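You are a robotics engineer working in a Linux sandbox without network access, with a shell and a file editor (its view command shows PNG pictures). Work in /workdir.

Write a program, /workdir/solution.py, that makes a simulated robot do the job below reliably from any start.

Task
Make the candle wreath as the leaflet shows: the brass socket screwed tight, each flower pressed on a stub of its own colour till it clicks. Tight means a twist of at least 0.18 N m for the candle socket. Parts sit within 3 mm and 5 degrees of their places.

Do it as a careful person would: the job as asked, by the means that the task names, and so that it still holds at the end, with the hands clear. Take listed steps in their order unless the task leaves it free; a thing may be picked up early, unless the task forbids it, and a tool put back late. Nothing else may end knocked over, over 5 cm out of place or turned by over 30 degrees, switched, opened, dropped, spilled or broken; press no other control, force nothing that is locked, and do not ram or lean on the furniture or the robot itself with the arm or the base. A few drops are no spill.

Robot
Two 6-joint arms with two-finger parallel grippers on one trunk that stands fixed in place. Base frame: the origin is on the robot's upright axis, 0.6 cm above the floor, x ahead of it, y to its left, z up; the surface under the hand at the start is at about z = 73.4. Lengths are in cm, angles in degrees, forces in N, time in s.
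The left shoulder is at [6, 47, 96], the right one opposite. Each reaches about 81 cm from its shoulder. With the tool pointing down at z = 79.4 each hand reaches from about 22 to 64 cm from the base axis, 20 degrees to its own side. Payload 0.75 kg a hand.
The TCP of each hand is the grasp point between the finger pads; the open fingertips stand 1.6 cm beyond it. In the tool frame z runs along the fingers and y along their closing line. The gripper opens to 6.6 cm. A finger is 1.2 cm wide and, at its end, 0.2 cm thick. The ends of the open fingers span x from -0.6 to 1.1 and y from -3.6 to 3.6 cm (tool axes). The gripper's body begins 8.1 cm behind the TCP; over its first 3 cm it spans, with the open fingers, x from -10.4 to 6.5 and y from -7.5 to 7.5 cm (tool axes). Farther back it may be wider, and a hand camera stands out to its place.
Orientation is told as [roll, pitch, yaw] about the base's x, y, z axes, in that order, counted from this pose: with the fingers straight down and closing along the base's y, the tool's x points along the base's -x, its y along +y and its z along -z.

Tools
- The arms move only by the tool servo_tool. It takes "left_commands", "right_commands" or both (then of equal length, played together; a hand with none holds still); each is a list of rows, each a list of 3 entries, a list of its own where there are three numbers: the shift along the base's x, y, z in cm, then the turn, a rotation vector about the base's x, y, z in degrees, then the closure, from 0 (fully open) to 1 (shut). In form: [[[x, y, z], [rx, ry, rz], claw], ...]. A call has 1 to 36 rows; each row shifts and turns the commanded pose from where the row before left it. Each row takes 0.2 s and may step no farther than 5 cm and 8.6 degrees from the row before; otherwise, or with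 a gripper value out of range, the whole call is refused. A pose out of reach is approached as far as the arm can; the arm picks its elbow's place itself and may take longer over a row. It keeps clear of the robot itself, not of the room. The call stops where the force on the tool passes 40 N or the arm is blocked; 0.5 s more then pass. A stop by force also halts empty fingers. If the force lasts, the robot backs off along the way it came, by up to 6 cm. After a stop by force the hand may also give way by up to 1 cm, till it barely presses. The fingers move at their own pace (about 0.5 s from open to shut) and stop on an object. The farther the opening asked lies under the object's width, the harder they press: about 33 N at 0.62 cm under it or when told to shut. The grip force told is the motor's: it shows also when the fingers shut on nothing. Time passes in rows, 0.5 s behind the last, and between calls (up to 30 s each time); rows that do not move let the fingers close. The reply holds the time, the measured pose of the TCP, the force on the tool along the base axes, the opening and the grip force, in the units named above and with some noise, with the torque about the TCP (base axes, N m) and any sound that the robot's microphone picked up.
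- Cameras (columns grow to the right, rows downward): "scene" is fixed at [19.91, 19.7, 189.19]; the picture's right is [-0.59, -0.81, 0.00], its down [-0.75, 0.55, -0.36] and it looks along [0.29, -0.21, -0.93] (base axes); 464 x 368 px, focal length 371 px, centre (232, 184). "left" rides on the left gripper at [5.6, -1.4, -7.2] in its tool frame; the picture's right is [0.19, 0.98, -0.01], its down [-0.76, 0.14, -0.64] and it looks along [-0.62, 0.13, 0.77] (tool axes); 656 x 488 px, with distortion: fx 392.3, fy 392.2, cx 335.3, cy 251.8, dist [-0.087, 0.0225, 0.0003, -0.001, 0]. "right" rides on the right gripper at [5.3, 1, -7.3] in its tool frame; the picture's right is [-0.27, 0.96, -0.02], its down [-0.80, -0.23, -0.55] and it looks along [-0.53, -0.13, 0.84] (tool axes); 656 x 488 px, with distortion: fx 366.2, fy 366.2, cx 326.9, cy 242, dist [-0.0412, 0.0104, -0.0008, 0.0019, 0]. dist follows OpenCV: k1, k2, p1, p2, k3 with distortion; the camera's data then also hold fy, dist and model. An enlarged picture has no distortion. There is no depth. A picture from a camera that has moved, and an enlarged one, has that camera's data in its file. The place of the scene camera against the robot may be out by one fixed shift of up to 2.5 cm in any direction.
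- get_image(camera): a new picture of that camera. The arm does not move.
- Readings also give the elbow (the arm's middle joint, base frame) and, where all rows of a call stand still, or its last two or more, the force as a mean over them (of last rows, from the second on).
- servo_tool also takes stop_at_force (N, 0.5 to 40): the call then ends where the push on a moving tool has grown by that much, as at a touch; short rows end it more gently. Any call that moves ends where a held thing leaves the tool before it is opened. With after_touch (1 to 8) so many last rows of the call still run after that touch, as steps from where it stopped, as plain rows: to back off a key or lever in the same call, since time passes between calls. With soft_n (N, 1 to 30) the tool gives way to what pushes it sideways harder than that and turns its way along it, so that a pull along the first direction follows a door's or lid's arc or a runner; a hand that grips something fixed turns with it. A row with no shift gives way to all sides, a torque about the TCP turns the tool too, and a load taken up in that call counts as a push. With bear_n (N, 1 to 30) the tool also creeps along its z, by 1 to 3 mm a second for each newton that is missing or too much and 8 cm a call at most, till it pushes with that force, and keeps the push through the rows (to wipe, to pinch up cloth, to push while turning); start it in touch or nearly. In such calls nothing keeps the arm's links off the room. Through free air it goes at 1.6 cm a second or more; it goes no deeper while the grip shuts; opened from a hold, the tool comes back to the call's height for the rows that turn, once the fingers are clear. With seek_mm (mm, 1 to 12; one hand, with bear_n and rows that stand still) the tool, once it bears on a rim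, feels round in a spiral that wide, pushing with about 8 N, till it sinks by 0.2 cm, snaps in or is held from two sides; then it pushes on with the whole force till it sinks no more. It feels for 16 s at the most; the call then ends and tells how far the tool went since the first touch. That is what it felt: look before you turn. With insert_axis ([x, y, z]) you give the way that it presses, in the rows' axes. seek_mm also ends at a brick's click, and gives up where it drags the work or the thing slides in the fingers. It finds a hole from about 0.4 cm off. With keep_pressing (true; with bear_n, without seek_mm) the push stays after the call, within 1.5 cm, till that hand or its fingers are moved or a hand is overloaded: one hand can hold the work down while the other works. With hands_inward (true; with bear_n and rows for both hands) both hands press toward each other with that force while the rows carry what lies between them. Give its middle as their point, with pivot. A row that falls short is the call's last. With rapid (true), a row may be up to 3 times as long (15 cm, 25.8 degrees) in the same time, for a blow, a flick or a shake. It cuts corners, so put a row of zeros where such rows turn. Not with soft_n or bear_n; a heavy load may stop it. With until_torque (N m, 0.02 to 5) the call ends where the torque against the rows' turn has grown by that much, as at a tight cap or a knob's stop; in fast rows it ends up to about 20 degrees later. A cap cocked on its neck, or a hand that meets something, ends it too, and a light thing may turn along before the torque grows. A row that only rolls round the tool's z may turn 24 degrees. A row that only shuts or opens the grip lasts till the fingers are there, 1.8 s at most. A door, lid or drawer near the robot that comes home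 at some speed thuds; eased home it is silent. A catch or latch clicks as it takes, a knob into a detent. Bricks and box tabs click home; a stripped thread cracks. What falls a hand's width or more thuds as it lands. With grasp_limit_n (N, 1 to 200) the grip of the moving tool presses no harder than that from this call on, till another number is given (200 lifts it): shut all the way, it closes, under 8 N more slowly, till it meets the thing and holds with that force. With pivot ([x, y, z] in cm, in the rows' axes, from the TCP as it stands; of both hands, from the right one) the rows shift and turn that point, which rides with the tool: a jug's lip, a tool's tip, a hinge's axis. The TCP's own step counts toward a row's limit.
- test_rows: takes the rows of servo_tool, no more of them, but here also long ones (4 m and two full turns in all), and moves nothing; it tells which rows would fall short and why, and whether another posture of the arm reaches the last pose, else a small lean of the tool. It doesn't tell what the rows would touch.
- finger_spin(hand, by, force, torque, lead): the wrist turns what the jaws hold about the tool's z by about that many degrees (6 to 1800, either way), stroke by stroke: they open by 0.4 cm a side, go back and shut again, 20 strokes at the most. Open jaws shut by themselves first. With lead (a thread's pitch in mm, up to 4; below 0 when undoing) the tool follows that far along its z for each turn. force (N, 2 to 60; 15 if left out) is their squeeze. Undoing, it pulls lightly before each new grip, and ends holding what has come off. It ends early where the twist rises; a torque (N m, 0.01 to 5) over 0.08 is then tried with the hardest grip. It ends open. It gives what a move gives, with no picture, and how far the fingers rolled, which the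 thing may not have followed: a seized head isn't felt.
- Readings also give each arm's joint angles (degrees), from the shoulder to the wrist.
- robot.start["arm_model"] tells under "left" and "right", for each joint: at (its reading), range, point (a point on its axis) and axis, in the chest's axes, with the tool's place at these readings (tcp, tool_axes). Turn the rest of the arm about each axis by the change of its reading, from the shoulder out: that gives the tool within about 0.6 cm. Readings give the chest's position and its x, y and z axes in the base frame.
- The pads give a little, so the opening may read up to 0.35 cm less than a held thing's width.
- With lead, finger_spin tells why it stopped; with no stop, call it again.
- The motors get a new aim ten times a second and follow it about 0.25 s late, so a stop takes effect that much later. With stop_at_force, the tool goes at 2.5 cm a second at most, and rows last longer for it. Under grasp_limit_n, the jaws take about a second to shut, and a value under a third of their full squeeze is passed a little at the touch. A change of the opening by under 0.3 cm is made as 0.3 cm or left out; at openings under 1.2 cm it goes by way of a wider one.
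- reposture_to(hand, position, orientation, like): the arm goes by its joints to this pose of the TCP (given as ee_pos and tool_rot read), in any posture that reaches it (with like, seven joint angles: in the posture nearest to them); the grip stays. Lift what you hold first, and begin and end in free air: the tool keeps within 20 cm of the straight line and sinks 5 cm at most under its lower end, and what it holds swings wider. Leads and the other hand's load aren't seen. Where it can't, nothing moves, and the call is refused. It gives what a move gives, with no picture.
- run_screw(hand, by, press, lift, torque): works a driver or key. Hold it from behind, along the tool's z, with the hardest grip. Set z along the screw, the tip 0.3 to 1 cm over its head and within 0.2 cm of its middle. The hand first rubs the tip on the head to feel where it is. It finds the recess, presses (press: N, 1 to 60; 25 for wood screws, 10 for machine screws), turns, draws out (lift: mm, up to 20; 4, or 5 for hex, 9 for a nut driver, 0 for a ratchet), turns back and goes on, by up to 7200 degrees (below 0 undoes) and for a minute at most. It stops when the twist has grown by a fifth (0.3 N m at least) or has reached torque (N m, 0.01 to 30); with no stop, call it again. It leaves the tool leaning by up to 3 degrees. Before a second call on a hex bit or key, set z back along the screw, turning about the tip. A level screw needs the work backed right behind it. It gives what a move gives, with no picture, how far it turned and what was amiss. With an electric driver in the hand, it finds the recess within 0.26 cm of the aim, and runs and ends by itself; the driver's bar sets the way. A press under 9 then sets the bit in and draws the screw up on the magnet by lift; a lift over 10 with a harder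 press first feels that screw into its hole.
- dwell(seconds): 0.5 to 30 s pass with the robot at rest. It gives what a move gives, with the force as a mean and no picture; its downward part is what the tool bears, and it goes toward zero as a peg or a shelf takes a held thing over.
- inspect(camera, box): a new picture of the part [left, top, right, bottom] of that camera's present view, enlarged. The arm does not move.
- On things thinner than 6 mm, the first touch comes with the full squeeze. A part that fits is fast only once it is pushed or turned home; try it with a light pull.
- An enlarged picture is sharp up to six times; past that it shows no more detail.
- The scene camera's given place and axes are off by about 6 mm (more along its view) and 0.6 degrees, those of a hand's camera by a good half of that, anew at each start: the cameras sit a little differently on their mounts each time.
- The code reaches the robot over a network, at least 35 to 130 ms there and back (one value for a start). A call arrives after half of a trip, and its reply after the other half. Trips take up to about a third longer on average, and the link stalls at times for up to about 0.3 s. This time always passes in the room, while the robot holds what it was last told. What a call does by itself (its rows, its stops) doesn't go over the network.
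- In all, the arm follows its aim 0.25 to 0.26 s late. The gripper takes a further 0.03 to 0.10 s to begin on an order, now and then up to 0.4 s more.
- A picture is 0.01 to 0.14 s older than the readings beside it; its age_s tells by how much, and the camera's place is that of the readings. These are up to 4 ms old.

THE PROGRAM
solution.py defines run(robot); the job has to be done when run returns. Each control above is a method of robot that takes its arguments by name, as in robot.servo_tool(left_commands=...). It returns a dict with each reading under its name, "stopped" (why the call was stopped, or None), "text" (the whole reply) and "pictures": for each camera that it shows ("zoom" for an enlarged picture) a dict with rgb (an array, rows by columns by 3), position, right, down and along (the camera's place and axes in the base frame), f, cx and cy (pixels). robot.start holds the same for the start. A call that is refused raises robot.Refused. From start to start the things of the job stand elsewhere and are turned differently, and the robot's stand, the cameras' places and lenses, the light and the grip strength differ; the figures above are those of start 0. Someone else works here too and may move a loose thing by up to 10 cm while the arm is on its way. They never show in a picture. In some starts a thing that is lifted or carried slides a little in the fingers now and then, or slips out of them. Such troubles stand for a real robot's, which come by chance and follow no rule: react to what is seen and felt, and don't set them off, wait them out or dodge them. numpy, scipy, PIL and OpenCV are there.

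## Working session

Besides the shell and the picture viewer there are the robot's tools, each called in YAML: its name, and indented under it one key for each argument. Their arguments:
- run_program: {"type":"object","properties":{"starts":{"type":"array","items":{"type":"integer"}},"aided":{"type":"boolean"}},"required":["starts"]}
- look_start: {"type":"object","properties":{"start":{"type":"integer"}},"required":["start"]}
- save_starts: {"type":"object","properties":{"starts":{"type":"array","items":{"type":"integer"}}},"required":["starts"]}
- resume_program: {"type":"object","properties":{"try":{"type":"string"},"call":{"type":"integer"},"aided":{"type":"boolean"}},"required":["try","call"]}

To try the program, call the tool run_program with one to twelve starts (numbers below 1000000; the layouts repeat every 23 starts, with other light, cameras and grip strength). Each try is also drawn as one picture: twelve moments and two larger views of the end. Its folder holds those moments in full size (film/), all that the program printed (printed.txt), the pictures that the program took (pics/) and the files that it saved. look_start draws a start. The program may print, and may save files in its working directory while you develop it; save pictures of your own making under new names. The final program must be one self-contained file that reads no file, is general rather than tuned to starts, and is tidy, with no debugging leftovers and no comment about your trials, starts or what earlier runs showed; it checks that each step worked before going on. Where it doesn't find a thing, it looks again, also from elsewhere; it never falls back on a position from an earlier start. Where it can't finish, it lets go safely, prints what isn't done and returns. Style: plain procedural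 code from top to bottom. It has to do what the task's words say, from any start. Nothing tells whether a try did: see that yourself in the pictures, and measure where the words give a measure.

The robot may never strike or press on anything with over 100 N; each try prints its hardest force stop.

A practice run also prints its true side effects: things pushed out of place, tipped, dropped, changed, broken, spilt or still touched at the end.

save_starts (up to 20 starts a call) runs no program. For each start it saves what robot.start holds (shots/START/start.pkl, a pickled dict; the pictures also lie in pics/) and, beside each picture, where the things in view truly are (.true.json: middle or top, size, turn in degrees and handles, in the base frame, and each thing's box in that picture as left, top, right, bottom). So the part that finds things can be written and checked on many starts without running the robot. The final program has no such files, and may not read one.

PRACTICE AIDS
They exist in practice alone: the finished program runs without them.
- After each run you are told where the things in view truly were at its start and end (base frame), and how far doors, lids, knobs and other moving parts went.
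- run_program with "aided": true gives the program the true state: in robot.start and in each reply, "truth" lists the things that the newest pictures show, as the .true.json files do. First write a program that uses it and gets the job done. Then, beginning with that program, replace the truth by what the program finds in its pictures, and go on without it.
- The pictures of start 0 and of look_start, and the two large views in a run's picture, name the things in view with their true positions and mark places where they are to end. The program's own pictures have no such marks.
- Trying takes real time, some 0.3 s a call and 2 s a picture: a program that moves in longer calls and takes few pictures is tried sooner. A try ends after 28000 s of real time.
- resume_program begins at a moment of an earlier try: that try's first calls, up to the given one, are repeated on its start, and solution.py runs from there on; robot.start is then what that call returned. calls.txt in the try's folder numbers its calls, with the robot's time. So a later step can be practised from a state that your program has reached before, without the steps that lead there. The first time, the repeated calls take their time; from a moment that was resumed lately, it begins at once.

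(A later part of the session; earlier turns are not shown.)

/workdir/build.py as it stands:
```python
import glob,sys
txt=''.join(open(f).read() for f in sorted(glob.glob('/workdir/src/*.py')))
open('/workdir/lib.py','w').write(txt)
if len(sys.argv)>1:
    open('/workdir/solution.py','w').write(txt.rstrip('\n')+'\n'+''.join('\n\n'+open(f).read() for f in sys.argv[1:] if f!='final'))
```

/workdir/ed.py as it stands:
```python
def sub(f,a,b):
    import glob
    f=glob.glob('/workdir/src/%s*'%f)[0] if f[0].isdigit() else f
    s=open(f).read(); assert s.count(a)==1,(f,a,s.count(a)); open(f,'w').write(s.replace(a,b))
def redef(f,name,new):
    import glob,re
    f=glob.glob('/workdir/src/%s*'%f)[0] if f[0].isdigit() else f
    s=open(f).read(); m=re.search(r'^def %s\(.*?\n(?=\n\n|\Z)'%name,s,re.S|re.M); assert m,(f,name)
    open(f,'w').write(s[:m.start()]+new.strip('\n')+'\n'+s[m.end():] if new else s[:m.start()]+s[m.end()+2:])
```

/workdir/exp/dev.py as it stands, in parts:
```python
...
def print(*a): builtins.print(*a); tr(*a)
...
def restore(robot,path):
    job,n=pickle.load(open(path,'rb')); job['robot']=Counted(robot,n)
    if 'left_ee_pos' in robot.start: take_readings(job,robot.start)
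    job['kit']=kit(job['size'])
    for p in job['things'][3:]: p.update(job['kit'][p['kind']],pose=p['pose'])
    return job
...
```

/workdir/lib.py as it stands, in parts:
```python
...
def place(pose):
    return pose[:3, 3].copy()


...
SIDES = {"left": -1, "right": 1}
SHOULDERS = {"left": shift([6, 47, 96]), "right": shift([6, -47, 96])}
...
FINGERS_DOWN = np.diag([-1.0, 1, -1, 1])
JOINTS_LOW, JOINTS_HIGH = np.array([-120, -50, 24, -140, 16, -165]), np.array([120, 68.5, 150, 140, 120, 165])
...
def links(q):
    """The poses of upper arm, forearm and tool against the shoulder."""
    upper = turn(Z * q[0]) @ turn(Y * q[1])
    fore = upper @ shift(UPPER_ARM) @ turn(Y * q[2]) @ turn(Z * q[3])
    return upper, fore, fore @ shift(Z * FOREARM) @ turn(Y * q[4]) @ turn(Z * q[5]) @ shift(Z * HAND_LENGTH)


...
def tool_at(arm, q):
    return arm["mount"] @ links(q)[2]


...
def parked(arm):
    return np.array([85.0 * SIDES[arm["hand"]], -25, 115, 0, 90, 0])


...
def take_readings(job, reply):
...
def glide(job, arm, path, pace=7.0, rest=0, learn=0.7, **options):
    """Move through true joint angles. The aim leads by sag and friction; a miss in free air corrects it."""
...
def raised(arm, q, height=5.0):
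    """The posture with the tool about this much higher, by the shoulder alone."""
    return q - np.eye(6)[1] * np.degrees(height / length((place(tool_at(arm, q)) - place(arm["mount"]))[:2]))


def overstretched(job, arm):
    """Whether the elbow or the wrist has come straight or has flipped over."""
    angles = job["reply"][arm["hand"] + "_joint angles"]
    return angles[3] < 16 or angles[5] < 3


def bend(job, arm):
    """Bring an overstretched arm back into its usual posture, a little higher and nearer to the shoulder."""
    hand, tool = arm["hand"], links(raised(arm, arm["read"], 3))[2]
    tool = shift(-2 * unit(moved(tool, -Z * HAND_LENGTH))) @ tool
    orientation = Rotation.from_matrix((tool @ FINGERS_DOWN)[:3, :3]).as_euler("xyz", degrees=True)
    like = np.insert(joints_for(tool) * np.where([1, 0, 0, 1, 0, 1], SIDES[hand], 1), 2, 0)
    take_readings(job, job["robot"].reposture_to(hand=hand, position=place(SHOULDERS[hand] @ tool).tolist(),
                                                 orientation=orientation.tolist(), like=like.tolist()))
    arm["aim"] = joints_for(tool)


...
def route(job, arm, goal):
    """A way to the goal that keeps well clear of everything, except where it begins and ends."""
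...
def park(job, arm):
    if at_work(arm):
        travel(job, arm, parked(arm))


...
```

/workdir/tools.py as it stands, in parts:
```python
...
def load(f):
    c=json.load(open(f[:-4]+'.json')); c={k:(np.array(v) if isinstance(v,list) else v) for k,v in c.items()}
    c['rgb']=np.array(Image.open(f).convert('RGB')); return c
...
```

```bash
cd /workdir && head -60 runs/029_start34/trace.txt | cut -c1-220; cat src/45_room.py
```

```text
CHECKPOINT s8 621 t 1020.0
STEP pink flower
  #621 grasp pink flower left wide 5.6
      #623 stopped in row 20 (right hand): the arm was blocked; the commanded pose is now the measured one
      #625 stopped in row 13 (right hand): the arm was blocked; the commanded pose is now the measured one
      #627 stopped in row 13 (right hand): the arm was blocked; the commanded pose is now the measured one
Trying again: the right arm is held up
      #630 stopped in row 13 (right hand): the arm was blocked; the commanded pose is now the measured one
      #632 stopped in row 13 (right hand): the arm was blocked; the commanded pose is now the measured one
  #649 survey
  #649 grasp pink flower left wide 5.6
    fit[0] pink flower [-0.11  0.01  0.15 -0.29  0.1   0.  ] [0.58] at [-4.99 33.82 -1.28] tilt 0.3 w []
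      move  z82.78 [ 0.21  0.15 -0.05] [ 0.4 -0.5  0.2] [0.8 1.  2.3]
    fit[1] pink flower [ 0.    0.01  0.02 -0.02 -0.09  0.  ] [0.59 0.61] at [-4.98 33.83 -1.27] tilt 0.3 w []
      move  z80.49 [-0.04 -0.17  0.  ] [ 0.1  0.2 -0.1] [1.9 1.3 2.8]
      move  z79.67 [-0.01 -0.12 -0.08] [ 0.   0.2 -0.3] [0.7 0.3 3. ]
      move  z79.11 [-0.11  0.02 -0.01] [ 0.   0.4 -0.2] [-0.6 -0.1  2.9]
      jaws 2.6 tw before -0.14
    q [  8.  23. 119. -37.  41. 112.] lean 23 w 2.60 True
      move  z82.09 [ 0.11 -0.04  0.25] [ 0.5 -0.8  0.4] [ 1.   0.3 -4.1]
    fit[2] pink flower [-0.07  0.    0.05 -0.44 -0.76  0.18] [0.57] at [-4.76 33.69  1.97] tilt 1.5 w [2.6]
    fit[3] pink flower [-0.   -0.    0.   -0.02 -0.02  0.01] [0.57] at [-4.75 33.69  1.97] tilt 1.5 w [2.6]
  #659 bring_over left
    q [-40.  26.  97.  16.  38. -40.] lean 22 w 2.60 None
  #660 take_post right pink flower
    q [ 36.  62.  39.  58.  68. -48.] lean 56 w 6.61 None
    base #663 [0.77 0.64 0.77 0.64] [ 0.02 -0.04  0.02] [array([-0.  ,  0.02, -0.11]), array([ 0.04, -0.11, -0.03])]
    fit[3] pink flower [ 0.03  0.03  0.12  0.04  0.03 -0.02] [0.45 0.47] at [-3.16  6.41  4.93] tilt 0.7 w [2.6]
    fit[5] pink flower [ 0.   -0.   -0.   -0.   -0.04  0.  ] [0.45 0.46] at [-3.16  6.41  4.93] tilt 0.7 w [2.6]
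  #663 enter left pink flower
      move  z85.02 [ 0.08  0.23 -0.16] [-0.   0.2  0.1] [-3.8  2.6  1.6]
      move  z84.52 [ 0.04 -0.09  0.1 ] [-0.5 -0.1  0. ] [0.6 0.1 1.9]
      move  z84.22 [ 0.02  0.05 -0.05] [ 0.1 -0.2 -0.1] [-1.8  0.3  2.5]
      move  z84.02 [-0.02  0.03  0.01] [ 0.2  0.  -0. ] [-3.7  2.7  3.2]
      move* z83.57 [ 0.02 -0.14  0.15] [-0.3 -0.2 -0.1] [ 0.8 -0.9  5.1]
      move* z83.27 [ 0.13 -0.17  0.46] [-0.6 -0.5 -0.3] [-3.5  2.1  8. ]
    base #671 [0.76 0.65 0.76 0.65] [0.01 0.01 0.13] [array([-0.01,  0.03, -0.14]), array([ 0.02, -0.1 , -0.03])]
    fit[5] pink flower [ 0.03  0.01  0.01 -0.19  0.19  0.08] [0.5  0.49] at [-2.74  6.7   3.22] tilt 0.5 w [2.6]
    fit[7] pink flower [-0.   -0.   -0.   -0.05  0.01  0.02] [0.5  0.49] at [-2.74  6.7   3.22] tilt 0.5 w [2.6]
      move* z85.54 [-0.05  0.25 -0.01] [-0.3  0.1  0.3] [ 0.8 -0.9 -4.9]
      move  z85.04 [0.   0.1  0.12] [-0.3 -0.1 -0. ] [-2.4  2.2  1.2]
    base #675 [0.78 0.65 0.78 0.65] [-0.01 -0.02 -0.11] [array([-0.02,  0.03, -0.09]), array([ 0.04, -0.11, -0.04])]
    fit[7] pink flower [-0.03  0.01 -0.01  0.02  0.64 -0.02] [0.48 0.48] at [-2.84  7.    4.67] tilt 0.5 w [2.6]
    fit[9] pink flower [ 0.   -0.   -0.   -0.01 -0.04  0.01] [0.48 0.48] at [-2.84  7.    4.67] tilt 0.5 w [2.6]
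      move  z84.51 [-0.11  0.02  0.08] [ 0.1  0.1 -0. ] [-0.3  1.2  1.1]
      move  z84.21 [ 0.04  0.19 -0.06] [ 0.3  0.2 -0.1] [-0.7 -0.5  3. ]
      move  z84.01 [ 0.08  0.03 -0.01] [-0.2  0.1  0. ] [ 0.7 -0.2  3. ]
      move  z83.91 [-0.   -0.11 -0.03] [-0.2 -0.2  0.1] [ 0.8 -0.5  3.5]
      move  z83.86 [ 0.02 -0.04  0.  ] [-0.1 -0.1 -0.1] [-2.1  0.6  1.7]
      move* z83.56 [ 0.02 -0.03  0.13] [-0.  -0.1 -0.1] [-1.1  0.4  2.1]
      move* z83.26 [0.02 0.   0.04] [-0.1 -0.2  0.3] [-0.1 -0.2  2.9]
      move* z82.96 [0.01 0.02 0.18] [-0.1 -0.3  0.2] [ 1.9 -0.9  3.5]
    base #685 [0.66 0.65 0.66 0.65] [0.01 0.05 0.02] [array([ 0.02,  0.06, -0.18]), array([ 0.04, -0.07, -0.04])]
    fit[9] pink flower [ 0.04  0.03  0.03 -0.55 -0.21  0.23] [0.55 0.51] at [-2.86  6.95  2.62] tilt 0.8 w [3.5]
    fit[11] pink flower [-0.   -0.    0.   -0.14  0.06  0.06] [0.55 0.52] at [-2.86  6.95  2.62] tilt 0.8 w [3.5]
  #685 press_home left pink flower
      move* z82.75 [-0.02  0.02  0.08] [ 0.1 -0.1  0. ] [-5.2  2.8  3.3]
      #687 heard: snap
      move* z82.35 [0.04 0.02 0.33] [-0.1 -0.3 -0.1] [-5.   2.9  8.4]
  #687 open_hand left
# ---------------------------------------------------------------- keeping clear and looking

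STAND = grid(np.arange(10, 20), np.arange(-68, 69)) + Z * 83.5


def ground(job, points, inset=0.0):
    """The height of the table, the board or the base under each point."""
    size = job["size"]
    on_board = np.all(np.abs(moved(inverse(job["board"]["pose"]), points)[..., :2]) < BOARD_HALF * size - inset, axis=-1)
    on_base = length((points - place(job["base"]["pose"]))[..., :2]) < BASE_RADIUS * size - inset
    return job["board"]["pose"][2, 3] + size * np.where(on_base, BASE_THICKNESS, (on_board - 1.0) * BOARD_THICKNESS)


def obstacles(job, arm, spare=()):
    """Points on the things in the room but the spared ones; for a given arm, on the other arm as well."""
    things = [thing for thing in job["things"] if not any(thing is each for each in (*spare, arm and arm["load"]))]
    clouds = [moved(thing["pose"], thing["solid"]["skin"]) for thing in things] + [job["clutter"], STAND]
    if arm:
        mate = other(job, arm)
        for piece, pose in (each for q in (mate["q"], *mate["booked"]) for each in arm_hulls(mate, q, mate["width"])):
            a, b = piece["faces"].reshape(-1, 3), np.roll(piece["faces"], 1, axis=1).reshape(-1, 3)
            clouds.append(moved(pose, np.linspace(a, b, 6).reshape(-1, 3)))
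    return cKDTree(np.concatenate(clouds))


def gap(job, hulls, tree, with_ground=True):
    """The least distance of convex pieces from the obstacles and the ground, up to 3 cm."""
    least = 3.0
    for piece, pose in hulls:
        corners = moved(pose, piece["corners"])
        middle = corners.mean(0)
        near = tree.data[tree.query_ball_point(middle, length(corners - middle).max() + least)]
        if len(near):
            planes = piece["planes"] @ inverse(pose)
            least = min(least, (near @ planes[:, :3].T + planes[:, 3]).max(1).min())
        if with_ground and corners[:, 2].min() < job["base"]["pose"][2, 3] + least:
            least = min(least, (corners[:, 2] - ground(job, corners)).min())
    return least


def clearance(job, arm, q, tree):
    hulls = arm_hulls(arm, q, max(arm["width"], OPENING * (1 - arm["claw"])))
    if arm["load"]:
        hulls.append((arm["load"]["hull"], tool_at(arm, q) @ arm["grip"]))
    return gap(job, hulls, tree)


def detours(start, goal):
    """Ways through joint space: straight, with the arm raised ever more, and then by way of other postures."""
    yield [start, goal]
    lifts = [np.array([0, -rise, fold * rise, 0, 0, 0]) for rise in (3, 6, 10, 15, 22, 34, 50) for fold in (0, 0.6)]
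    for lift in lifts:
        yield [start, start + lift, goal + lift, goal]
    chance = np.random.default_rng(0)
    for _ in range(60):
        one, two = chance.choice(lifts[:10], 2)
        between = (start + goal) / 2 + chance.uniform([-20, -50, -20, -40, -40, -60], [20, -10, 30, 40, 20, 60])
        yield [start, start + one, between, goal + two, goal]


def route(job, arm, goal):
    """A way to the goal that keeps well clear of everything, except where it begins and ends."""
    tree = obstacles(job, arm)
    first, last = clearance(job, arm, arm["q"], tree), clearance(job, arm, goal, tree)
    for margin, growth in ((2.0, 0.2), (1.0, 0.05), (0.2, 0.0)):
        for path in detours(arm["q"], goal):
            path[1:-1] = [np.clip(q, JOINTS_LOW + 4, JOINTS_HIGH) for q in path[1:-1]]
            steps = np.concatenate([np.linspace(a, b, int(np.abs((b - a) * [1, 1, 0.8, 0.4, 0.4, 0.2]).max() / 1.5) + 2)[1:]
                                    for a, b in zip(path, path[1:])])
            if all(clearance(job, arm, q, tree) >= min(margin, first - 0.2 + growth * k, last - 0.4 + growth * (len(steps) - k))
                   for k, q in enumerate(steps)):
                return path[1:]
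    raise Trouble("no free way for the %s arm" % arm["hand"])


def travel(job, arm, goal):
    for _ in range(3):
        if overstretched(job, arm):
            bend(job, arm)
        if glide(job, arm, route(job, arm, goal), 5.0 if arm["load"] else 7.0, rest=2) and not overstretched(job, arm):
            return
    raise Trouble("the %s arm is held up" % arm["hand"])


def at_work(arm):
    return np.abs(arm["q"] - parked(arm)).max() > 8


def park(job, arm):
    if at_work(arm):
        travel(job, arm, parked(arm))


def camera_view(job, arm):
    """What a hand's camera (or, with no arm, the scene camera) would see, without a new picture."""
    return dict(arm["lens"], pose=arm["tool"] @ arm["eye"]) if arm else job["scene"]


def picture(job, arm, box):
    taken = job["robot"].inspect(camera=arm["hand"] if arm else "scene", box=[int(edge) for edge in box])
    listen(job, taken)
    hulls = [each for limb in job["arms"] for each in arm_hulls(limb, limb["q"], limb["width"])[:4 if limb is arm else None]]
    screens = np.concatenate([moved(pose, piece["faces"]) for piece, pose in hulls])
    return dict(as_view(taken["pictures"]["zoom"]), pose=camera_view(job, arm)["pose"], screens=screens)


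def look(job, arm, middle=None, radius=0.0):
    """An undistorted picture, enlarged to a ball if one is given."""
    lens = camera_view(job, arm)
    size = np.array(lens["rgb"].shape[1::-1])
    if middle is None:
        return picture(job, arm, [0, 0, *size])
    half = size / 2 * np.clip(2.2 * lens["f"] * radius / length(middle - place(lens["pose"])) / size[1], 1 / 6, 1)
    centre = np.clip(project(lens, middle), half, size - half)
    return picture(job, arm, [*(centre - half), *(centre + half)])


def viewpoints(arm, target, distances):
    """Postures in which the hand's camera sees the target past the fingertips, and the ways it then looks."""
    ray = unit(FINGERTIP + X * 1.6 - place(arm["eye"]))
    level = turn_onto(ray, -Z)
    turns = np.array([turn(Z * bearing) @ turn(-Y * slant) @ turn(Z * roll) @ level for slant in range(10, 80, 10)
                      for bearing in range(0, 360, 15) for roll in range(0, 360, 30)])
    tools = np.concatenate([shift(target) @ turns @ shift(-place(arm["eye"]) - ray * far) for far in distances])
    q = reach(arm, tools)
    good = in_range(q) & (q[:, 2] > 37) & (q[:, 4] > 22) & (np.abs(q[:, 3]) < 100) & (np.abs(q[:, 5]) < 140)
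    return q[good], tools[good, :3, :3] @ ray


def overlook(job, arm, q, point):
    """Go as high over a posture, up to 5 cm, as keeps a point well within the hand's picture."""
    posts = [raised(arm, q, height) for height in range(5, -1, -1)]
    views = [dict(arm["lens"], pose=tool_at(arm, post) @ arm["eye"]) for post in posts]
    travel(job, arm, next((post for post, view in zip(posts, views) if in_picture(view, project(view, point), 60)), q))


def scene_mosaic(job, zoom=4):
    """One enlarged picture of the whole work area."""
    lens = job["scene"]
    size = np.array(lens["rgb"].shape[1::-1])
    pixels = project(lens, grid(np.arange(*AREA_X), np.arange(*AREA_Y)) + Z * job["base"]["pose"][2, 3])
    rgb = np.zeros((size[1] * zoom, size[0] * zoom, 3), np.uint8)
    whole = dict(lens, rgb=rgb, f=lens["f"] * zoom, c=(lens["c"] + 0.5) * zoom - 0.5)
    for tile in np.unique(pixels[in_picture(lens, pixels)] * zoom // size, axis=0):
        part = picture(job, None, [*(tile * size / zoom), *((tile + 1) * size / zoom)])
        factor = whole["f"] / part["f"]
        onto = np.c_[np.eye(2) * factor, whole["c"] - factor * part["c"]]
        (left, top), (right, bottom) = (tile * size).astype(int), ((tile + 1) * size).astype(int)
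        spread = cv2.warpAffine(part["rgb"], onto, rgb.shape[1::-1], borderMode=cv2.BORDER_REPLICATE)
        rgb[top:bottom, left:right] = spread[top:bottom, left:right]
        whole["screens"] = part["screens"]
    return whole
```

```bash
cd /workdir && ls runs/029_start34; grep -n "" runs/029_start34/calls.txt | sed -n 1,20p | cut -c1-400; grep -n "#6[12]" runs/027_start34/trace.txt | cut -c1-200 | head -30
```

```text
calls.txt
film
film.png
log.pkl
pics
printed.txt
s10.pkl
s8.pkl
s9.pkl
solution.py
trace.txt
views.pkl
1:1 3.8 s servo_tool
2:2 7.7 s servo_tool
3:3 7.8 s inspect
4:4 8.0 s inspect
5:5 8.1 s inspect
6:6 8.3 s inspect
7:7 8.4 s inspect
8:8 8.6 s inspect
9:9 8.7 s inspect
10:10 8.8 s inspect
11:11 9.0 s inspect
12:12 18.6 s servo_tool
13:13 18.8 s inspect
14:14 23.0 s servo_tool
15:15 23.1 s inspect
16:16 26.8 s servo_tool
17:17 26.9 s inspect
18:18 30.3 s servo_tool
19:19 30.5 s inspect
20:20 34.0 s servo_tool
566:    base #612 [0.67 0.59 0.67 0.59] [ 0.01 -0.01 -0.08] [array([ 0.04,  0.05, -0.11]), array([-0.04,  0.09, -0.1 ])]
569:  #612 press_home left pink flower
573:      #616 heard: snap
575:  #616 open_hand left
577:  #619 check pink flower
578:    base #621 [0.84 0.65 0.83 0.65] [ 0.01 -0.06  0.42] [array([-0.03,  0.03,  0.04]), array([-0.02,  0.11, -0.08])]
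583:  #621 grasp pink flower left wide 5.6
584:      #622 stopped in row 30 (right hand): the arm was blocked; the commanded pose is now the measured one
585:      #623 right hand out of reach, approached as far as the arm can: row 1 (row 1: joint 3, 5 at its end (1 is at the shoulder); short by 0.6 cm and 1.0 degrees)
586:      #624 right hand out of reach, approached as far as the arm can: row 1 (row 1: joint 3, 5 at its end (1 is at the shoulder); short by 1.2 cm and 1.0 degrees)
588:      #626 right hand out of reach, approached as far as the arm can: row 1 (row 1: joint 3, 5 at its end (1 is at the shoulder); short by 1.1 cm and 1.0 degrees)
589:      #627 right hand out of reach, approached as far as the arm can: row 1 (row 1: joint 3, 5 at its end (1 is at the shoulder); short by 1.1 cm and 1.0 degrees)
590:      #628 right hand out of reach, approached as far as the arm can: row 1 (row 1: joint 3, 5 at its end (1 is at the shoulder); short by 1.1 cm and 1.0 degrees)
592:      #629 right hand out of reach, approached as far as the arm can: row 1 (row 1: joint 3, 5 at its end (1 is at the shoulder); short by 1.2 cm and 1.0 degrees)
```

```bash
cd /workdir && sed -n 618,652p runs/029_start34/calls.txt | cut -c1-300; cat > tmp/t50.py <<'E'
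import pickle,sys
sys.path.insert(0,'/workdir')
from lib import *
np.set_printoptions(precision=1,suppress=True,linewidth=200)
job,n=pickle.load(open('runs/027_start34/s8.pkl','rb'))
for a in job['arms']: print(a['hand'],a['q'],a['read'],a['aim'],a['zero'],job['reply'][a['hand']+'_joint angles'])
a=job['arms'][1]
print(route(job,a,parked(a)))
E
python3 tmp/t50.py
```

```text
618 1008.6 s servo_tool
619 1011.8 s servo_tool
620 1012.0 s inspect
621 1012.1 s inspect
622 1020.0 s servo_tool
623 1022.5 s reposture_to
624 1027.7 s servo_tool
625 1029.3 s reposture_to
626 1033.1 s servo_tool
627 1034.8 s reposture_to
628 1038.5 s servo_tool
629 1043.2 s servo_tool
630 1044.9 s reposture_to
631 1048.7 s servo_tool
632 1050.3 s reposture_to
633 1054.1 s servo_tool
634 1055.7 s reposture_to
635 1059.0 s servo_tool
636 1059.1 s inspect
637 1059.3 s inspect
638 1059.4 s inspect
639 1059.6 s inspect
640 1059.7 s inspect
641 1059.9 s inspect
642 1060.0 s inspect
643 1060.2 s inspect
644 1060.3 s inspect
645 1060.5 s inspect
646 1060.6 s inspect
647 1060.8 s inspect
648 1060.9 s inspect
649 1061.1 s inspect
650 1061.2 s inspect
651 1079.0 s servo_tool
652 1079.1 s inspect
left [-41.3  41.6  59.2  -1.   52.    0.1] [-39.7  41.   59.7  -5.2  52.5  -0.1] [-39.8  39.   59.5  -5.3  52.4  -0.1] [-1.6  0.5 -0.5  4.2 -0.5  0.3] [39.7, 41.2, 0.0, 59.5, 5.3, 52.6, 0.1]
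right [ 25.7  67.8  26.9  57.1  79.1 -50. ] [ 25.7  67.6  27.   59.1  77.3 -50.2] [ 25.5  66.1  32.   59.9  76.4 -52.4] [ 0.1  0.2 -0.2 -1.9  1.8  0.2] [25.7, 67.9, 0.0, 26.5, 59.0, 77.4, -50.1]
[array([ 25.7,  45.8,  28. ,  57.1,  79.1, -50. ]), array([ 85., -46., 115.,   0.,  90.,   0.]), array([ 85., -25., 115.,   0.,  90.,   0.])]
```

```bash
cd /workdir && cat > exp/r2.py <<'E'
LIMIT=5000
def run(robot):
    job=restore(robot,'/workdir/runs/027_start34/s8.pkl'); a=job['arms'][1]
    def st(l): print(l,job['reply']['right_joint angles'],a['read'].round(1),a['aim'].round(1),job['reply'].get('stopped'))
    st('start')
    bend(job,a); st('bend')
    r=route(job,a,parked(a)); print(r)
    last=a['q']
    for q in r:
        for s in np.linspace(0,1,5)[1:]:
            glide(job,a,[last+(q-last)*s],7.0,rest=2,learn=0); st('g')
        last=q
E
python3 build.py exp/dev.py exp/r2.py
```

```text
(no output)
```

resume_program:
  try: "027_start34"
  call: 622

```text
start 34: the program ran to its end; ended at 1029 s after 5 calls; force stops 0; side effects: none; picture: runs/030_start34/film.png
truly, at the start (base frame, cm): leafy arc middle [74.5, 37.6, 75.7], turned 102.0 degrees; leafy arc middle [63.2, 23.8, 76.7], turned 42.0 degrees; leafy arc middle [69.1, -11.3, 76.7], turned 109.0 degrees; leafy arc middle [74.0, -31.7, 76.7], turned -124.0 degrees; brass drip ring middle [31.9, 38.4, 75.3], turned -138.0 degrees; battery candle middle [42.3, -10.3, 78.4], turned -165.0 degrees; clear chimney middle [49.0, -19.0, 80.6], turned -111.0 degrees; purple bow middle [56.2, 44.8, 76.3], turned 159.0 degrees; pink silk flower middle [51.7, 50.4, 76.2], turned 95.0 degrees; yellow silk flower middle [40.7, 1.4, 76.2], turned -56.0 degrees; pink silk flower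 middle [42.9, 44.3, 77.2], turned -124.0 degrees; yellow silk flower middle [51.1, -28.1, 77.2], turned -162.0 degrees; pink silk flower middle [61.3, -11.7, 77.2], turned -61.0 degrees; yellow silk flower middle [42.2, 32.3, 77.2], turned -8.0 degrees; pink silk flower middle [57.8, 53.2, 76.2], turned 180.0 degrees; yellow silk flower middle [58.5, -38.6, 76.2], turned 117.0 degrees
truly, at the end (base frame, cm): leafy arc middle [45.5, 15.4, 78.2], turned 49.0 degrees; leafy arc middle [54.8, 16.1, 78.2], turned -41.0 degrees; leafy arc middle [46.2, 6.0, 78.2], turned 139.0 degrees; leafy arc middle [55.5, 6.7, 78.2], turned -129.0 degrees; brass drip ring middle [50.5, 11.1, 77.8], turned -73.0 degrees; battery candle middle [42.3, -10.3, 78.4], turned -165.0 degrees; clear chimney middle [49.0, -19.0, 80.6], turned -110.0 degrees; purple bow middle [56.1, 44.8, 76.3], turned 159.0 degrees; pink silk flower middle [53.8, 4.5, 80.8], turned -5.0 degrees; yellow silk flower middle [40.7, 1.4, 76.2], turned -56.0 degrees; pink silk flower middle [42.8, 44.3, 77.2], turned -123.0 degrees; yellow silk flower middle [51.1, -28.1, 77.2], turned -162.0 degrees; pink silk flower middle [33.4, -27.9, 76.2], turned -152.0 degrees; yellow silk flower middle [42.2, 32.3, 77.2], turned -8.0 degrees; pink silk flower middle [57.1, 14.4, 80.8], turned 107.0 degrees; yellow silk flower middle [58.5, -38.6, 76.2], turned 117.0 degrees
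start [83.5, 41.8, 0.0, 1.6, 4.8, 127.1, 0.8] [ 83.5  32.1  21.1   4.3 117.3  -0.1] [ 25.5  66.1  32.   59.9  76.4 -52.4] stopped in row 30 (right hand): the arm was blocked; the commanded pose is now the measured one
bend [83.5, 39.9, 0.0, 1.9, 4.9, 126.7, 0.8] [ 83.5  30.4  20.9   4.4 117.1  -0. ] [ 83.5  18.   42.4   4.  106.5  -0.9] None
[array([ 85., -25., 115.,   0.,  90.,   0.])]
g [83.6, 39.8, 0.0, 1.9, 4.9, 126.7, 1.0] [ 83.6  30.3  21.1   4.5 117.1   0.1] [ 84.   14.6  44.2   3.7 109.8  -0.1] None
g [83.6, 39.9, 0.0, 1.8, 5.1, 126.8, 1.0] [ 83.6  30.3  21.2   4.6 117.1   0. ] [ 83.6  29.2  20.7   4.6 117.    0. ] stopped in row 6 (right hand): the arm was blocked; the commanded pose is now the measured one
g [83.6, 39.9, 0.0, 1.8, 5.1, 126.8, 1.0] [ 83.6  30.3  21.2   4.6 117.1   0. ] [ 83.6  29.2  20.7   4.6 117.    0. ] None
g [83.6, 39.9, 0.0, 1.8, 5.1, 126.8, 1.0] [ 83.6  30.3  21.2   4.6 117.1   0. ] [ 83.6  29.2  20.7   4.6 117.    0. ] None
```

```bash
cd /workdir && cat > exp/r2.py <<'E'
LIMIT=5000
def run(robot):
    job=restore(robot,'/workdir/runs/027_start34/s8.pkl'); a=job['arms'][1]
    def st(l): print(l,job['reply']['right_joint angles'],job['reply']['right_ee_pos'],job['reply']['right_tool_rot'],job['reply']['right_elbow'],job['reply']['right_contact_force'],job['reply'].get('stopped'))
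    st('start')
    print([j['range'] for j in robot.start.get('arm_model',{}).get('right',{}).get('joints',[])])
    tool=tool_at(dict(a,mount=SHOULDERS['right']),np.array([83.5,5,65,4,95,0.]))
    o=Rotation.from_matrix((tool@FINGERS_DOWN)[:3,:3]).as_euler('xyz',degrees=True)
    print(place(tool),o)
    r=robot.reposture_to(hand='right',position=place(tool).tolist(),orientation=o.tolist(),like=[83.5,5,0,65,4,95,0])
    print(r['text']); take_readings(job,r); st('after')
    r=robot.dwell(seconds=1); take_readings(job,r); st('after')
E
python3 build.py exp/dev.py exp/r2.py
```

```text
(no output)
```

resume_program:
  try: "027_start34"
  call: 622

```text
start 34: the program ran to its end; ended at 1024 s after 2 calls; force stops 0; side effects: none; picture: runs/031_start34/film.png
truly, at the start (base frame, cm): leafy arc middle [74.5, 37.6, 75.7], turned 102.0 degrees; leafy arc middle [63.2, 23.8, 76.7], turned 42.0 degrees; leafy arc middle [69.1, -11.3, 76.7], turned 109.0 degrees; leafy arc middle [74.0, -31.7, 76.7], turned -124.0 degrees; brass drip ring middle [31.9, 38.4, 75.3], turned -138.0 degrees; battery candle middle [42.3, -10.3, 78.4], turned -165.0 degrees; clear chimney middle [49.0, -19.0, 80.6], turned -111.0 degrees; purple bow middle [56.2, 44.8, 76.3], turned 159.0 degrees; pink silk flower middle [51.7, 50.4, 76.2], turned 95.0 degrees; yellow silk flower middle [40.7, 1.4, 76.2], turned -56.0 degrees; pink silk flower middle [42.9, 44.3, 77.2], turned -124.0 degrees; yellow silk flower middle [51.1, -28.1, 77.2], turned -162.0 degrees; pink silk flower middle [61.3, -11.7, 77.2], turned -61.0 degrees; yellow silk flower middle [42.2, 32.3, 77.2], turned -8.0 degrees; pink silk flower middle [57.8, 53.2, 76.2], turned 180.0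 degrees; yellow silk flower middle [58.5, -38.6, 76.2], turned 117.0 degrees
truly, at the end (base frame, cm): leafy arc middle [45.5, 15.4, 78.2], turned 49.0 degrees; leafy arc middle [54.8, 16.1, 78.2], turned -41.0 degrees; leafy arc middle [46.2, 6.0, 78.2], turned 139.0 degrees; leafy arc middle [55.5, 6.7, 78.2], turned -129.0 degrees; brass drip ring middle [50.5, 11.1, 77.8], turned -73.0 degrees; battery candle middle [42.3, -10.3, 78.4], turned -165.0 degrees; clear chimney middle [49.0, -19.0, 80.6], turned -110.0 degrees; purple bow middle [56.1, 44.8, 76.3], turned 159.0 degrees; pink silk flower middle [53.8, 4.5, 80.8], turned -5.0 degrees; yellow silk flower middle [40.7, 1.4, 76.2], turned -56.0 degrees; pink silk flower middle [42.8, 44.3, 77.2], turned -123.0 degrees; yellow silk flower middle [51.1, -28.1, 77.2], turned -162.0 degrees; pink silk flower middle [33.4, -27.9, 76.2], turned -152.0 degrees; yellow silk flower middle [42.2, 32.3, 77.2], turned -8.0 degrees; pink silk flower middle [57.1, 14.4, 80.8], turned 107.0 degrees; yellow silk flower middle [58.5, -38.6, 76.2], turned 117.0 degrees
start [83.5, 41.8, 0.0, 1.6, 4.8, 127.1, 0.8] [10.14, 1.17, 116.53] [3.5, -9.6, 85.6] [8.81, -22.7, 114.39] [-0.3, -5.3, -6.8] stopped in row 30 (right hand): the arm was blocked; the commanded pose is now the measured one
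[]
[  9.37  -5.18 116.37] [  3.89 -15.01  83.86]
t: 1022.5
left_ee_pos: [53.34, 5.83, 91.35]
left_tool_rot: [-5.8, -26.6, -36.0]
left_contact_force: [0.0, -0.5, 0.3]
left_moment: [-0.02, 0.0, 0.02]
left_gripper_width: 5.57
left_finger_force: 0.0
left_joint angles: [39.7, 41.1, 0.0, 59.5, 5.2, 52.6, 0.1]
left_elbow: [24.61, 31.5, 114.7]
right_ee_pos: [9.28, -4.8, 114.9]
right_tool_rot: [4.0, -12.5, 83.9]
right_contact_force: [0.6, 7.0, 3.5]
right_moment: [-0.18, 0.07, 0.03]
right_gripper_width: 5.4
right_finger_force: 0.1
right_joint angles: [83.6, 6.8, 0.0, 65.1, 4.1, 95.6, 0.0]
right_elbow: [7.1, -37.6, 125.09]
chest position: [-0.01, -0.0, 95.99]
chest axes: [[1.0, 0.0, 0.0], [0.0, 1.0, 0.0], [0.0, 0.0, 1.0]]
stops so far: 1
after [83.6, 6.8, 0.0, 65.1, 4.1, 95.6, 0.0] [9.28, -4.8, 114.9] [4.0, -12.5, 83.9] [7.1, -37.6, 125.09] [0.6, 7.0, 3.5] None
after [83.6, 6.8, 0.0, 65.5, 4.1, 95.6, 0.0] [9.28, -4.89, 114.74] [4.0, -12.2, 83.9] [7.1, -37.6, 125.09] [0.1, 2.0, -2.0] None
```

```bash
cd /workdir && cat > tmp/e.py <<'E'
from ed import *
redef('40','bend','''def bend(job, arm):
    """Bring an overstretched arm back into its usual posture, a little higher and nearer to the shoulder."""
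    hand, q = arm["hand"], np.clip(bent(raised(arm, arm["read"], 4), 65), JOINTS_LOW + 10, JOINTS_HIGH - 10)
    tool = SHOULDERS[hand] @ links(q)[2]
    orientation = Rotation.from_matrix((tool @ FINGERS_DOWN)[:3, :3]).as_euler("xyz", degrees=True)
    like = np.insert(q * np.where([1, 0, 0, 1, 0, 1], SIDES[hand], 1), 2, 0)
    take_readings(job, job["robot"].reposture_to(hand=hand, position=place(tool).tolist(),
                                                 orientation=orientation.tolist(), like=like.tolist()))
    arm["aim"] = q
''')
sub('40','''def overstretched(job, arm):''','''def bent(q, elbow):
    """The posture with the wrist drawn toward the shoulder till the elbow has at least this angle."""
    return q + max(elbow - q[2], 0) * np.array([0, -0.5, 1, 0, -0.5, 0])


def overstretched(job, arm):''')
sub('45','np.clip(q, JOINTS_LOW + 4, JOINTS_HIGH) for q in path[1:-1]','np.clip(bent(q, 42), JOINTS_LOW + 4, JOINTS_HIGH) for q in path[1:-1]')
E
PYTHONPATH=. python3 tmp/e.py && cat > exp/r2.py <<'E'
LIMIT=5000
def run(robot):
    job=restore(robot,'/workdir/runs/027_start34/s8.pkl'); a=job['arms'][1]
    def st(l): print(l,job['reply']['right_joint angles'],a['read'].round(1),a['aim'].round(1),job['reply'].get('stopped'))
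    st('start'); park(job,a); st('parked')
E
python3 build.py exp/dev.py exp/r2.py; cat tmp/t29.py; cat src/60_grips.py
```

```text
# dry run of the planner
from off import *
def fake(job):
    def pick(job,part,carry):
        a=carry['arm']; T=part['pose']@carry['grip']; q=reach(a,T)
        t0=time.time()
        try: L.route(job,a,raised(a,reach(a,T@shift(-Z*HOVER))))
        except Trouble as e: print('ROUTE',e,end=' ')
        print('%s%s[e%.0f l%.0f o%.1f]'%(a['hand'][0].upper(),middle_of(part)[:2].round(0).astype(int),q[2],angle_between(T[:3,2],-Z),carry['wide']-carry['width']),end='>'); a['load']=part; a['grip']=inverse(carry['grip']); return True
    def put(job,a,pose,o):
        T=tool_for(a,pose); q=reach(a,T); print('%s[e%.0f l%.0f o%.1f]'%(a['load']['kind'][:2],q[2],angle_between(T[:3,2],-Z),o),end='  '); a['load']['pose']=pose; a['load']=None
    def mv(job,a,T,step=1,learn=.7):
        st.append(moved(T,FINGERTIP+X*.4)); a['T']=T
    def again(job,p):
        if st:
            spot,way=st.pop(); h=moved(p['pose'],spot); a=nearest_arm(job,h); print('DRAG[l%.0f b%.0f %.1f]'%(angle_between(poking(a,h)[:3,2],-Z),wrapped(heading(way)-heading(place(a['mount'])-h)),length(way)),end=' '); d=way/10
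            p['pose']=min(SIM,key=lambda P:length(moved(P[-1],spot)-h-way))[-2]; SIM.clear()
        elif 'flower' in p['kind'] and abs(p['pose'][2,2])<.1: p['pose']=grounded(job,p['solid'],turn(unit(np.cross(p['pose'][:3,2],Z))*29,middle_of(p))@p['pose'],job['mosaic'])
        return p
    st=[]; SIM=[]; L.dragged=lambda *a:(lambda r:(len(r)>1 and SIM.append(r),r)[1])(dragged(*a)); L.move=L.glide=L.withdraw=lambda *a,**k:0; L.best_drag=lambda *a:(lambda r:(st.append(r[:2]),r)[1])(best_drag(*a)); L.find_again=again; L.travel=lambda job,a,q:L.route(job,a,q); L.measure_resting=L.look=lambda *a:0
    L.pick_up=pick; L.put_down=put; return pick,put
for s in map(int,sys.argv[1:]):
    job,m=with_parts(s); pick,put=fake(job); T0=time.time()
    steps=leaflet_steps(job); base=job['base']; home=base['pose']
    print('== layout',s,'size %.2f'%job['size'],place(home),[ (place(b)-place(home))[:2].round(1) for b in (steps[0]['berth'],steps[2]['berth'])],'far %.1f'%min(length((place(steps[0]['berth'])-place(a['mount']))[:2]) for a in job['arms']))
    for st in steps:
        t0=time.time()
        try:
            if length(place(st['berth'])-place(base['pose']))>.9:
                print('  slide',end=' ')
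                for p in loose_parts(job):
                    if swept_by_base(job,p,place(base['pose']),place(st['berth']))<.8: set_aside(job,p)
                for k in range(3):
                    c=cheapest_chain(job, base, [], [(st['berth'], 0, 0)], 0.0, fitted_parts(job))[1]
                    if c: break
                    make_room(job, base, [(st['berth'], 0, 0)], 0.0, 0)
                pick(job,base,c[0]); put(job,c[0]['arm'],st['berth'],c[0]['loose']); put_base(job,st['berth']); print()
            print('  ',st['kind'][:6].ljust(6),end=' ')
            parts=[e for e in loose_parts(job) if e['kind']==st['kind']]
            if not parts: raise Trouble('none')
            c=fetch(job,parts,[(base['pose']@st['seat'],st['lift'],0)],seat_costs(job,st['kind'])); p=c['arm']['load']
            put(job,c['arm'],c['goal'],c['loose']-c['width']); p['seat']=inverse(base['pose'])@p['pose']
        except Trouble as e: print('TROUBLE',e,end=' ')
        print('%.0fs'%(time.time()-t0),flush=True)
    print('total %.0f'%(time.time()-T0))
# ---------------------------------------------------------------- planning grips
# A hold is where the fingers may close on a part: middle, closing line, width and how poor a hold it is.
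# A grip is a tool pose in the part's frame. A part's "likes" are the turns that leave it looking the same.

PAD = np.array([0.33, 0.0, 1.1])
HOVER, LIFT, REGRIP_COST = 4.0, 3.0, 7.0
BETWEEN_HANDS, ASIDE = [[31, 0], [31, 0], [31, 0], [33, 18], [33, -18]], [[33, 28], [33, -28]]


def grips_on(solid, holds, size):
    grips = []
    for middle, across, width, poor in holds:
        upright = shift(np.multiply(middle, size))
        upright[:3, :3] = np.transpose([np.cross(across, -Z), across, -Z])
        for lean in np.arange(0, 360, 7.5):
            tool = upright @ turn(Y * lean) @ shift(-PAD)
            skin = moved(inverse(tool), solid["skin"])
            skin[:, 1] = np.abs(skin[:, 1]) - width * size / 2
            if min((skin @ piece["planes"][:, :3].T + piece["planes"][:, 3]).max(1).min() for piece in FINGERS[1]) > -0.1:
                grips += [(upright @ turn(Y * lean) @ turn(Z * roll) @ shift(-PAD), width * size, poor) for roll in (0, 180)]
    return dict(zip(("grips", "widths", "poor"), map(np.array, zip(*grips))))


def kit(size):
    """For each kind of part: its solid, its grips, its likes and the ways it can rest on a table."""
    spins = [turn(Z * angle) for angle in range(0, 360, 15)]
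    over = turn(X * 180, Z * CHIMNEY_HEIGHT * size / 2)
    flower = [(Z * 2.3, Y, 3.85, 0), (Z * 0.7, Y, 1.8, 3)], spins, [-Z, X * 1.8 - Z, X, Z]
    kinds = {
        "ring": (ring_solid(), [(Z * 0.7, Y, 5.81, 0), (Z * 0.95, Y, 5.81, 0.5)], spins, [-Z, Z, X]),
        "socket": (socket_solid(), [(X * PAD[0] / size + Z * 2.4, Y, 3.15, 0.5), (Z * 2.5, Y, 3.15, 0), (Z * 1.7, Y, 3.15, 0.5)],
                   spins, [-Z, X, Z]),
        "base": (base_solid(), [(Z * 0.9 - X * SLOT_OUT, Y, 3.17, 0)], spins[:1], [-Z]),
        "arc": (arc_solid(), [((toward(angle) - X) * STUB_CIRCLE + Z * 1.1, toward(angle), 3.62, (angle / 20) ** 2)
                              for angle in range(-32, 33, 8)], spins[:1], [-Z]),
        "pink flower": (flower_solid("pink"), *flower),
        "yellow flower": (flower_solid("yellow"), *flower),
        "bow": (bow_solid(), [(Z * 3.0, Y, 1.2, 0)] + [([0, y, 3.38], X, 6.0, 2) for y in (-0.25, 0.25)],
                spins[::12], [-Z, Y, X - Z, X * 2.4 - Z]),
        "candle": (candle_solid(), [(Z * z, Y, 2.21, abs(z - 4.2) / 3) for z in (3.2, 4.2, 5.2)], spins, [-Z, X]),
        "chimney": (chimney_solid(), [(Z * z, Y, 5.0, abs(z - 6.5) / 3) for z in (5.2, 6.5, 8, 9.3)],
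                    spins + [over @ spin for spin in spins], [-Z, X])}
    made = {}
    for kind, (solid, holds, likes, downs) in kinds.items():
        solid = scaled(solid, size)
        middle = solid["skin"].mean(0)
        rests = [turn_onto(down + 1e-9 * X, -Z) @ shift(-middle) for down in downs]
        rests = [shift(-Z * moved(rest, solid["faces"])[..., 2].min()) @ rest for rest in rests]
        made[kind] = dict(new_thing(kind, solid, None), likes=np.array(likes), rests=rests, middle=middle,
                          radius=length(solid["skin"] - middle).max(), **grips_on(solid, holds, size))
    return made


def middle_of(part, pose=None):
    return moved(part["pose"] if pose is None else pose, part["middle"])


def strain(q, tools):
    """How awkward these postures are: a straight elbow or wrist, a rolled forearm or a leaning hand."""
    lean = np.degrees(np.arccos(np.clip(-tools[..., 2, 2], -1, 1)))
    cost = ((np.maximum(50 - q[..., 2], 0) / 13) ** 3 + (np.maximum(40 - q[..., 4], 0) / 16) ** 2 + (q[..., 3] / 70) ** 2
            + (q[..., 5] / 130) ** 2 + (lean / 35) ** 2 + (tools[..., 2, 1] / 0.3) ** 2)
    return np.where(in_range(q), cost, np.inf)


def options(arm, part, pose, lift, extra):
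    """The grips with which an arm reaches a part at this pose: their numbers, tool poses and costs."""
    tools = (pose @ part["likes"])[:, None] @ part["grips"]
    extra = np.broadcast_to(extra, len(part["grips"]))
    like, grip = np.nonzero((tools[..., 2, 2] < -0.3) & (np.abs(tools[..., 2, 1]) < 0.4) & np.isfinite(extra))
    tools = tools[like, grip]
    cost = np.max([strain(reach(arm, each), each) for each in (tools, shift(Z * lift) @ tools)], axis=0) + extra[grip]
    good = np.isfinite(cost) & in_range(reach(arm, tools @ shift(-Z * HOVER)))
    return grip[good], tools[good], cost[good]


def room_for(job, arm, tool, width, lift, around, itself):
    """What it costs for lack of room to come to this grip, leave it and lift it, and the best opening for that."""
    way_in = reach(arm, np.array([tool @ shift(-Z * back) for back in (0, HOVER / 2, HOVER)]))
    way_in = [*way_in, raised(arm, way_in[-1], 2.5), raised(arm, way_in[-1])]
    way_up = reach(arm, np.array([shift(Z * up) @ tool for up in (lift / 2, lift)]))
    checks = [(q, around) for q in (*way_in, *way_up)] + [(q, itself) for q in way_in]
    best = np.inf, OPENING
    if all(gap(job, arm_hulls(arm, q, 0)[4:], tree) > 0.9 for q, tree in checks):
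        for opening in np.minimum(width + np.array([2.0, 1.3, 0.7]), OPENING):
            cost = (min(width + 2, OPENING) - opening) ** 2
            fingers = [each for q in (*way_in, *way_up) for each in arm_hulls(arm, q, opening)[:4]]
            if cost < best[0] and gap(job, fingers[:4 * len(way_in)], itself) > 0.12:
                room = gap(job, fingers, around, False)
                best = min(best, (cost + 8 * max(0.8 - room, 0) ** 2 if room > 0.12 else np.inf, opening))
    return best


def cheapest_chain(job, part, stops, goals, extra, spare=()):
    """The cheapest carries that take a part to one of the goals, by way of any of the stops.

    Each stop and goal is a pose with the height from which it is entered and a cost. extra is what each
    grip costs on top at a goal. The spared things do not count as obstacles. Tool poses like those at
    which this step has already failed cost more.
    """
    stations, count = [(part["pose"], part.get("lift", LIFT), 0)] + stops + goals, len(part["grips"])
    found = [(k * count, s, *options(arm, part, pose, lift, extra if s > len(stops) else 0))
             for k, arm in enumerate(job["arms"]) for s, (pose, lift, _) in enumerate(stations)]
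    key = np.concatenate([first + grip for first, _, grip, _, _ in found])
    at = np.concatenate([np.full(len(grip), s) for _, s, grip, _, _ in found])
    tools = np.concatenate([each[3] for each in found])
    cost = np.concatenate([each[4] + stations[each[1]][2] for each in found]) + (part["poor"][key % count] + REGRIP_COST) / 2
    for tool in job["failed"]:
        cost += 4 * np.exp(-(((tools - tool) / [0.4, 0.4, 0.4, 3]) ** 2).sum((1, 2)))
    around, openings = obstacles(job, None, [part, *spare]), {}
    for _ in range(1500):
        left = np.where(np.arange(len(stations)) > len(stops), 0.0, np.inf)
        for _ in range(4):
            held = np.full(2 * count, np.inf)
            np.minimum.at(held, key, cost + left[at])
            np.minimum.at(left, at, cost + held[key])
        if not np.isfinite(left[0]):
            break
        chain = []
        while not chain or at[chain[-1]] <= len(stops):
            chain.append(np.where(at == (at[chain[-1]] if chain else 0), cost + held[key], np.inf).argmin())
            chain.append(np.where(key == key[chain[-1]], cost + left[at], np.inf).argmin())
        fresh = set(chain) - set(openings)
        for i in fresh:
            (pose, lift, _), width = stations[at[i]], part["widths"][key[i] % count]
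            cramped, openings[i] = room_for(job, job["arms"][key[i] // count], tools[i], width, lift, around,
                                            cKDTree(moved(pose, part["solid"]["skin"])))
            cost[i] += cramped
        if not fresh:
            return left[0], [{"arm": job["arms"][key[i] // count], "width": part["widths"][key[i] % count],
                              "grip": inverse(part["pose"]) @ tools[i], "wide": openings[i], "loose": openings[j],
                              "goal": tools[j] @ inverse(tools[i]) @ part["pose"]} for i, j in zip(chain[::2], chain[1::2])]
    return np.inf, []


def free_spots(job, part, wishes):
    """Free places on the table in front of the board, near those wished for and out of the base's way."""
    spots = grid(np.arange(26, 50), np.arange(-40, 41))
    spots[:, 2] = ground(job, spots).min()
    margin = -moved(inverse(job["board"]["pose"]), spots)[:, 0] - BOARD_HALF[0] * job["size"]
    berth = length((spots - place(job["berth"]))[:, :2]) - BASE_RADIUS * job["size"]
    room = np.min([obstacles(job, None, [part]).query(spots + Z)[0], margin + 2, berth], axis=0) - part["radius"]
    chosen = []
    for wish in wishes:
        cost = length(spots[:, :2] - wish) / 3 - np.minimum(room, 6)
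        best = np.where(room > 2.5, cost, np.inf).argmin()
        chosen += [spots[best]] * int(room[best] > 2.5)
        room[length(spots - spots[best]) < 5] = 0
    return chosen


def resting_poses(model, step=15):
    """The ways a part can rest at the origin; each with the number of its face, 0 for the usual one."""
    return [(turn(Z * yaw) @ rest, face) for face, rest in enumerate(model["rests"])
            for yaw in range(0, 360 if abs(rest[2, 2]) < 0.99 else 360 // len(model["likes"]), step)]


def table_stops(job, part, wishes):
    return [(shift(spot) @ pose, LIFT, 1.5 * face) for spot in free_spots(job, part, wishes) for pose, face in resting_poses(part)]


def plan(job, part, goals, extra=0.0, spare=()):
    """The cost and the carries that bring a part to one of the goals, putting it down in between if need be."""
    cost, carries = cheapest_chain(job, part, [], goals, extra, spare)
    if cost < 2 * REGRIP_COST + 2:
        return cost, carries
    return cheapest_chain(job, part, table_stops(job, part, BETWEEN_HANDS), goals, extra, spare)
```

resume_program:
  try: "027_start34"
  call: 622

```text
start 34: the program crashed; ended at 1039 s after 6 calls; force stops 0; side effects: none; picture: runs/032_start34/film.png
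truly, at the start (base frame, cm): leafy arc middle [74.5, 37.6, 75.7], turned 102.0 degrees; leafy arc middle [63.2, 23.8, 76.7], turned 42.0 degrees; leafy arc middle [69.1, -11.3, 76.7], turned 109.0 degrees; leafy arc middle [74.0, -31.7, 76.7], turned -124.0 degrees; brass drip ring middle [31.9, 38.4, 75.3], turned -138.0 degrees; battery candle middle [42.3, -10.3, 78.4], turned -165.0 degrees; clear chimney middle [49.0, -19.0, 80.6], turned -111.0 degrees; purple bow middle [56.2, 44.8, 76.3], turned 159.0 degrees; pink silk flower middle [51.7, 50.4, 76.2], turned 95.0 degrees; yellow silk flower middle [40.7, 1.4, 76.2], turned -56.0 degrees; pink silk flower middle [42.9, 44.3, 77.2], turned -124.0 degrees; yellow silk flower middle [51.1, -28.1, 77.2], turned -162.0 degrees; pink silk flower middle [61.3, -11.7, 77.2], turned -61.0 degrees; yellow silk flower middle [42.2, 32.3, 77.2], turned -8.0 degrees; pink silk flower middle [57.8, 53.2, 76.2], turned 180.0 degrees; yellow silk flower middle [58.5, -38.6, 76.2], turned 117.0 degrees
truly, at the end (base frame, cm): leafy arc middle [45.5, 15.4, 78.2], turned 49.0 degrees; leafy arc middle [54.8, 16.1, 78.2], turned -41.0 degrees; leafy arc middle [46.2, 6.0, 78.2], turned 139.0 degrees; leafy arc middle [55.5, 6.7, 78.2], turned -129.0 degrees; brass drip ring middle [50.5, 11.1, 77.8], turned -73.0 degrees; battery candle middle [42.3, -10.3, 78.4], turned -165.0 degrees; clear chimney middle [49.0, -19.0, 80.6], turned -110.0 degrees; purple bow middle [56.1, 44.8, 76.3], turned 159.0 degrees; pink silk flower middle [53.8, 4.5, 80.8], turned -5.0 degrees; yellow silk flower middle [40.7, 1.4, 76.2], turned -56.0 degrees; pink silk flower middle [42.8, 44.3, 77.2], turned -123.0 degrees; yellow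 silk flower middle [51.1, -28.1, 77.2], turned -162.0 degrees; pink silk flower middle [33.4, -27.9, 76.2], turned -152.0 degrees; yellow silk flower middle [42.2, 32.3, 77.2], turned -8.0 degrees; pink silk flower middle [57.1, 14.4, 80.8], turned 107.0 degrees; yellow silk flower middle [58.5, -38.6, 76.2], turned 117.0 degrees
start [83.5, 41.8, 0.0, 1.6, 4.8, 127.1, 0.8] [ 83.5  32.1  21.1   4.3 117.3  -0.1] [ 25.5  66.1  32.   59.9  76.4 -52.4] stopped in row 30 (right hand): the arm was blocked; the commanded pose is now the measured one
Traceback (most recent call last):
  File "solution.py", line 2119, in run
    st('start'); park(job,a); st('parked')
                 ~~~~^^^^^^^
  File "solution.py", line 787, in park
    travel(job, arm, parked(arm))
    ~~~~~~^^^^^^^^^^^^^^^^^^^^^^^
  File "solution.py", line 778, in travel
    raise Trouble("the %s arm is held up" % arm["hand"])
<run_path>.Trouble: the right arm is held up
```

```bash
cd /workdir && cat runs/032_start34/trace.txt | cut -c1-250; sed -n 623,630p runs/032_start34/calls.txt; cat > exp/r2.py <<'E'
LIMIT=5000
def run(robot):
    job=restore(robot,'/workdir/runs/027_start34/s8.pkl'); a=job['arms'][1]
    def st(l): print(l,job['reply']['right_joint angles'],a['aim'].round(1),job['reply']['right_contact_force'],job['reply'].get('stopped'))
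    st('start')
    bend(job,a); st('bend')
    r=route(job,a,parked(a)); print(r)
    last=a['q']
    for q in r:
        for s in np.linspace(0,1,5)[1:]:
            glide(job,a,[last+(q-last)*s],7.0,rest=2,learn=0); st('g')
        last=q
E
python3 build.py exp/dev.py exp/r2.py
```

```text
start [83.5, 41.8, 0.0, 1.6, 4.8, 127.1, 0.8] [ 83.5  32.1  21.1   4.3 117.3  -0.1] [ 25.5  66.1  32.   59.9  76.4 -52.4] stopped in row 30 (right hand): the arm was blocked; the commanded pose is now the measured one
      #623 stopped in row 23 (right hand): the arm was blocked; the commanded pose is now the measured one
      #625 stopped in row 10 (right hand): the arm was blocked; the commanded pose is now the measured one
      #627 stopped in row 10 (right hand): the arm was blocked; the commanded pose is now the measured one
623 1022.5 s reposture_to
624 1028.2 s servo_tool
625 1030.4 s reposture_to
626 1033.6 s servo_tool
627 1035.7 s reposture_to
628 1038.8 s servo_tool
```

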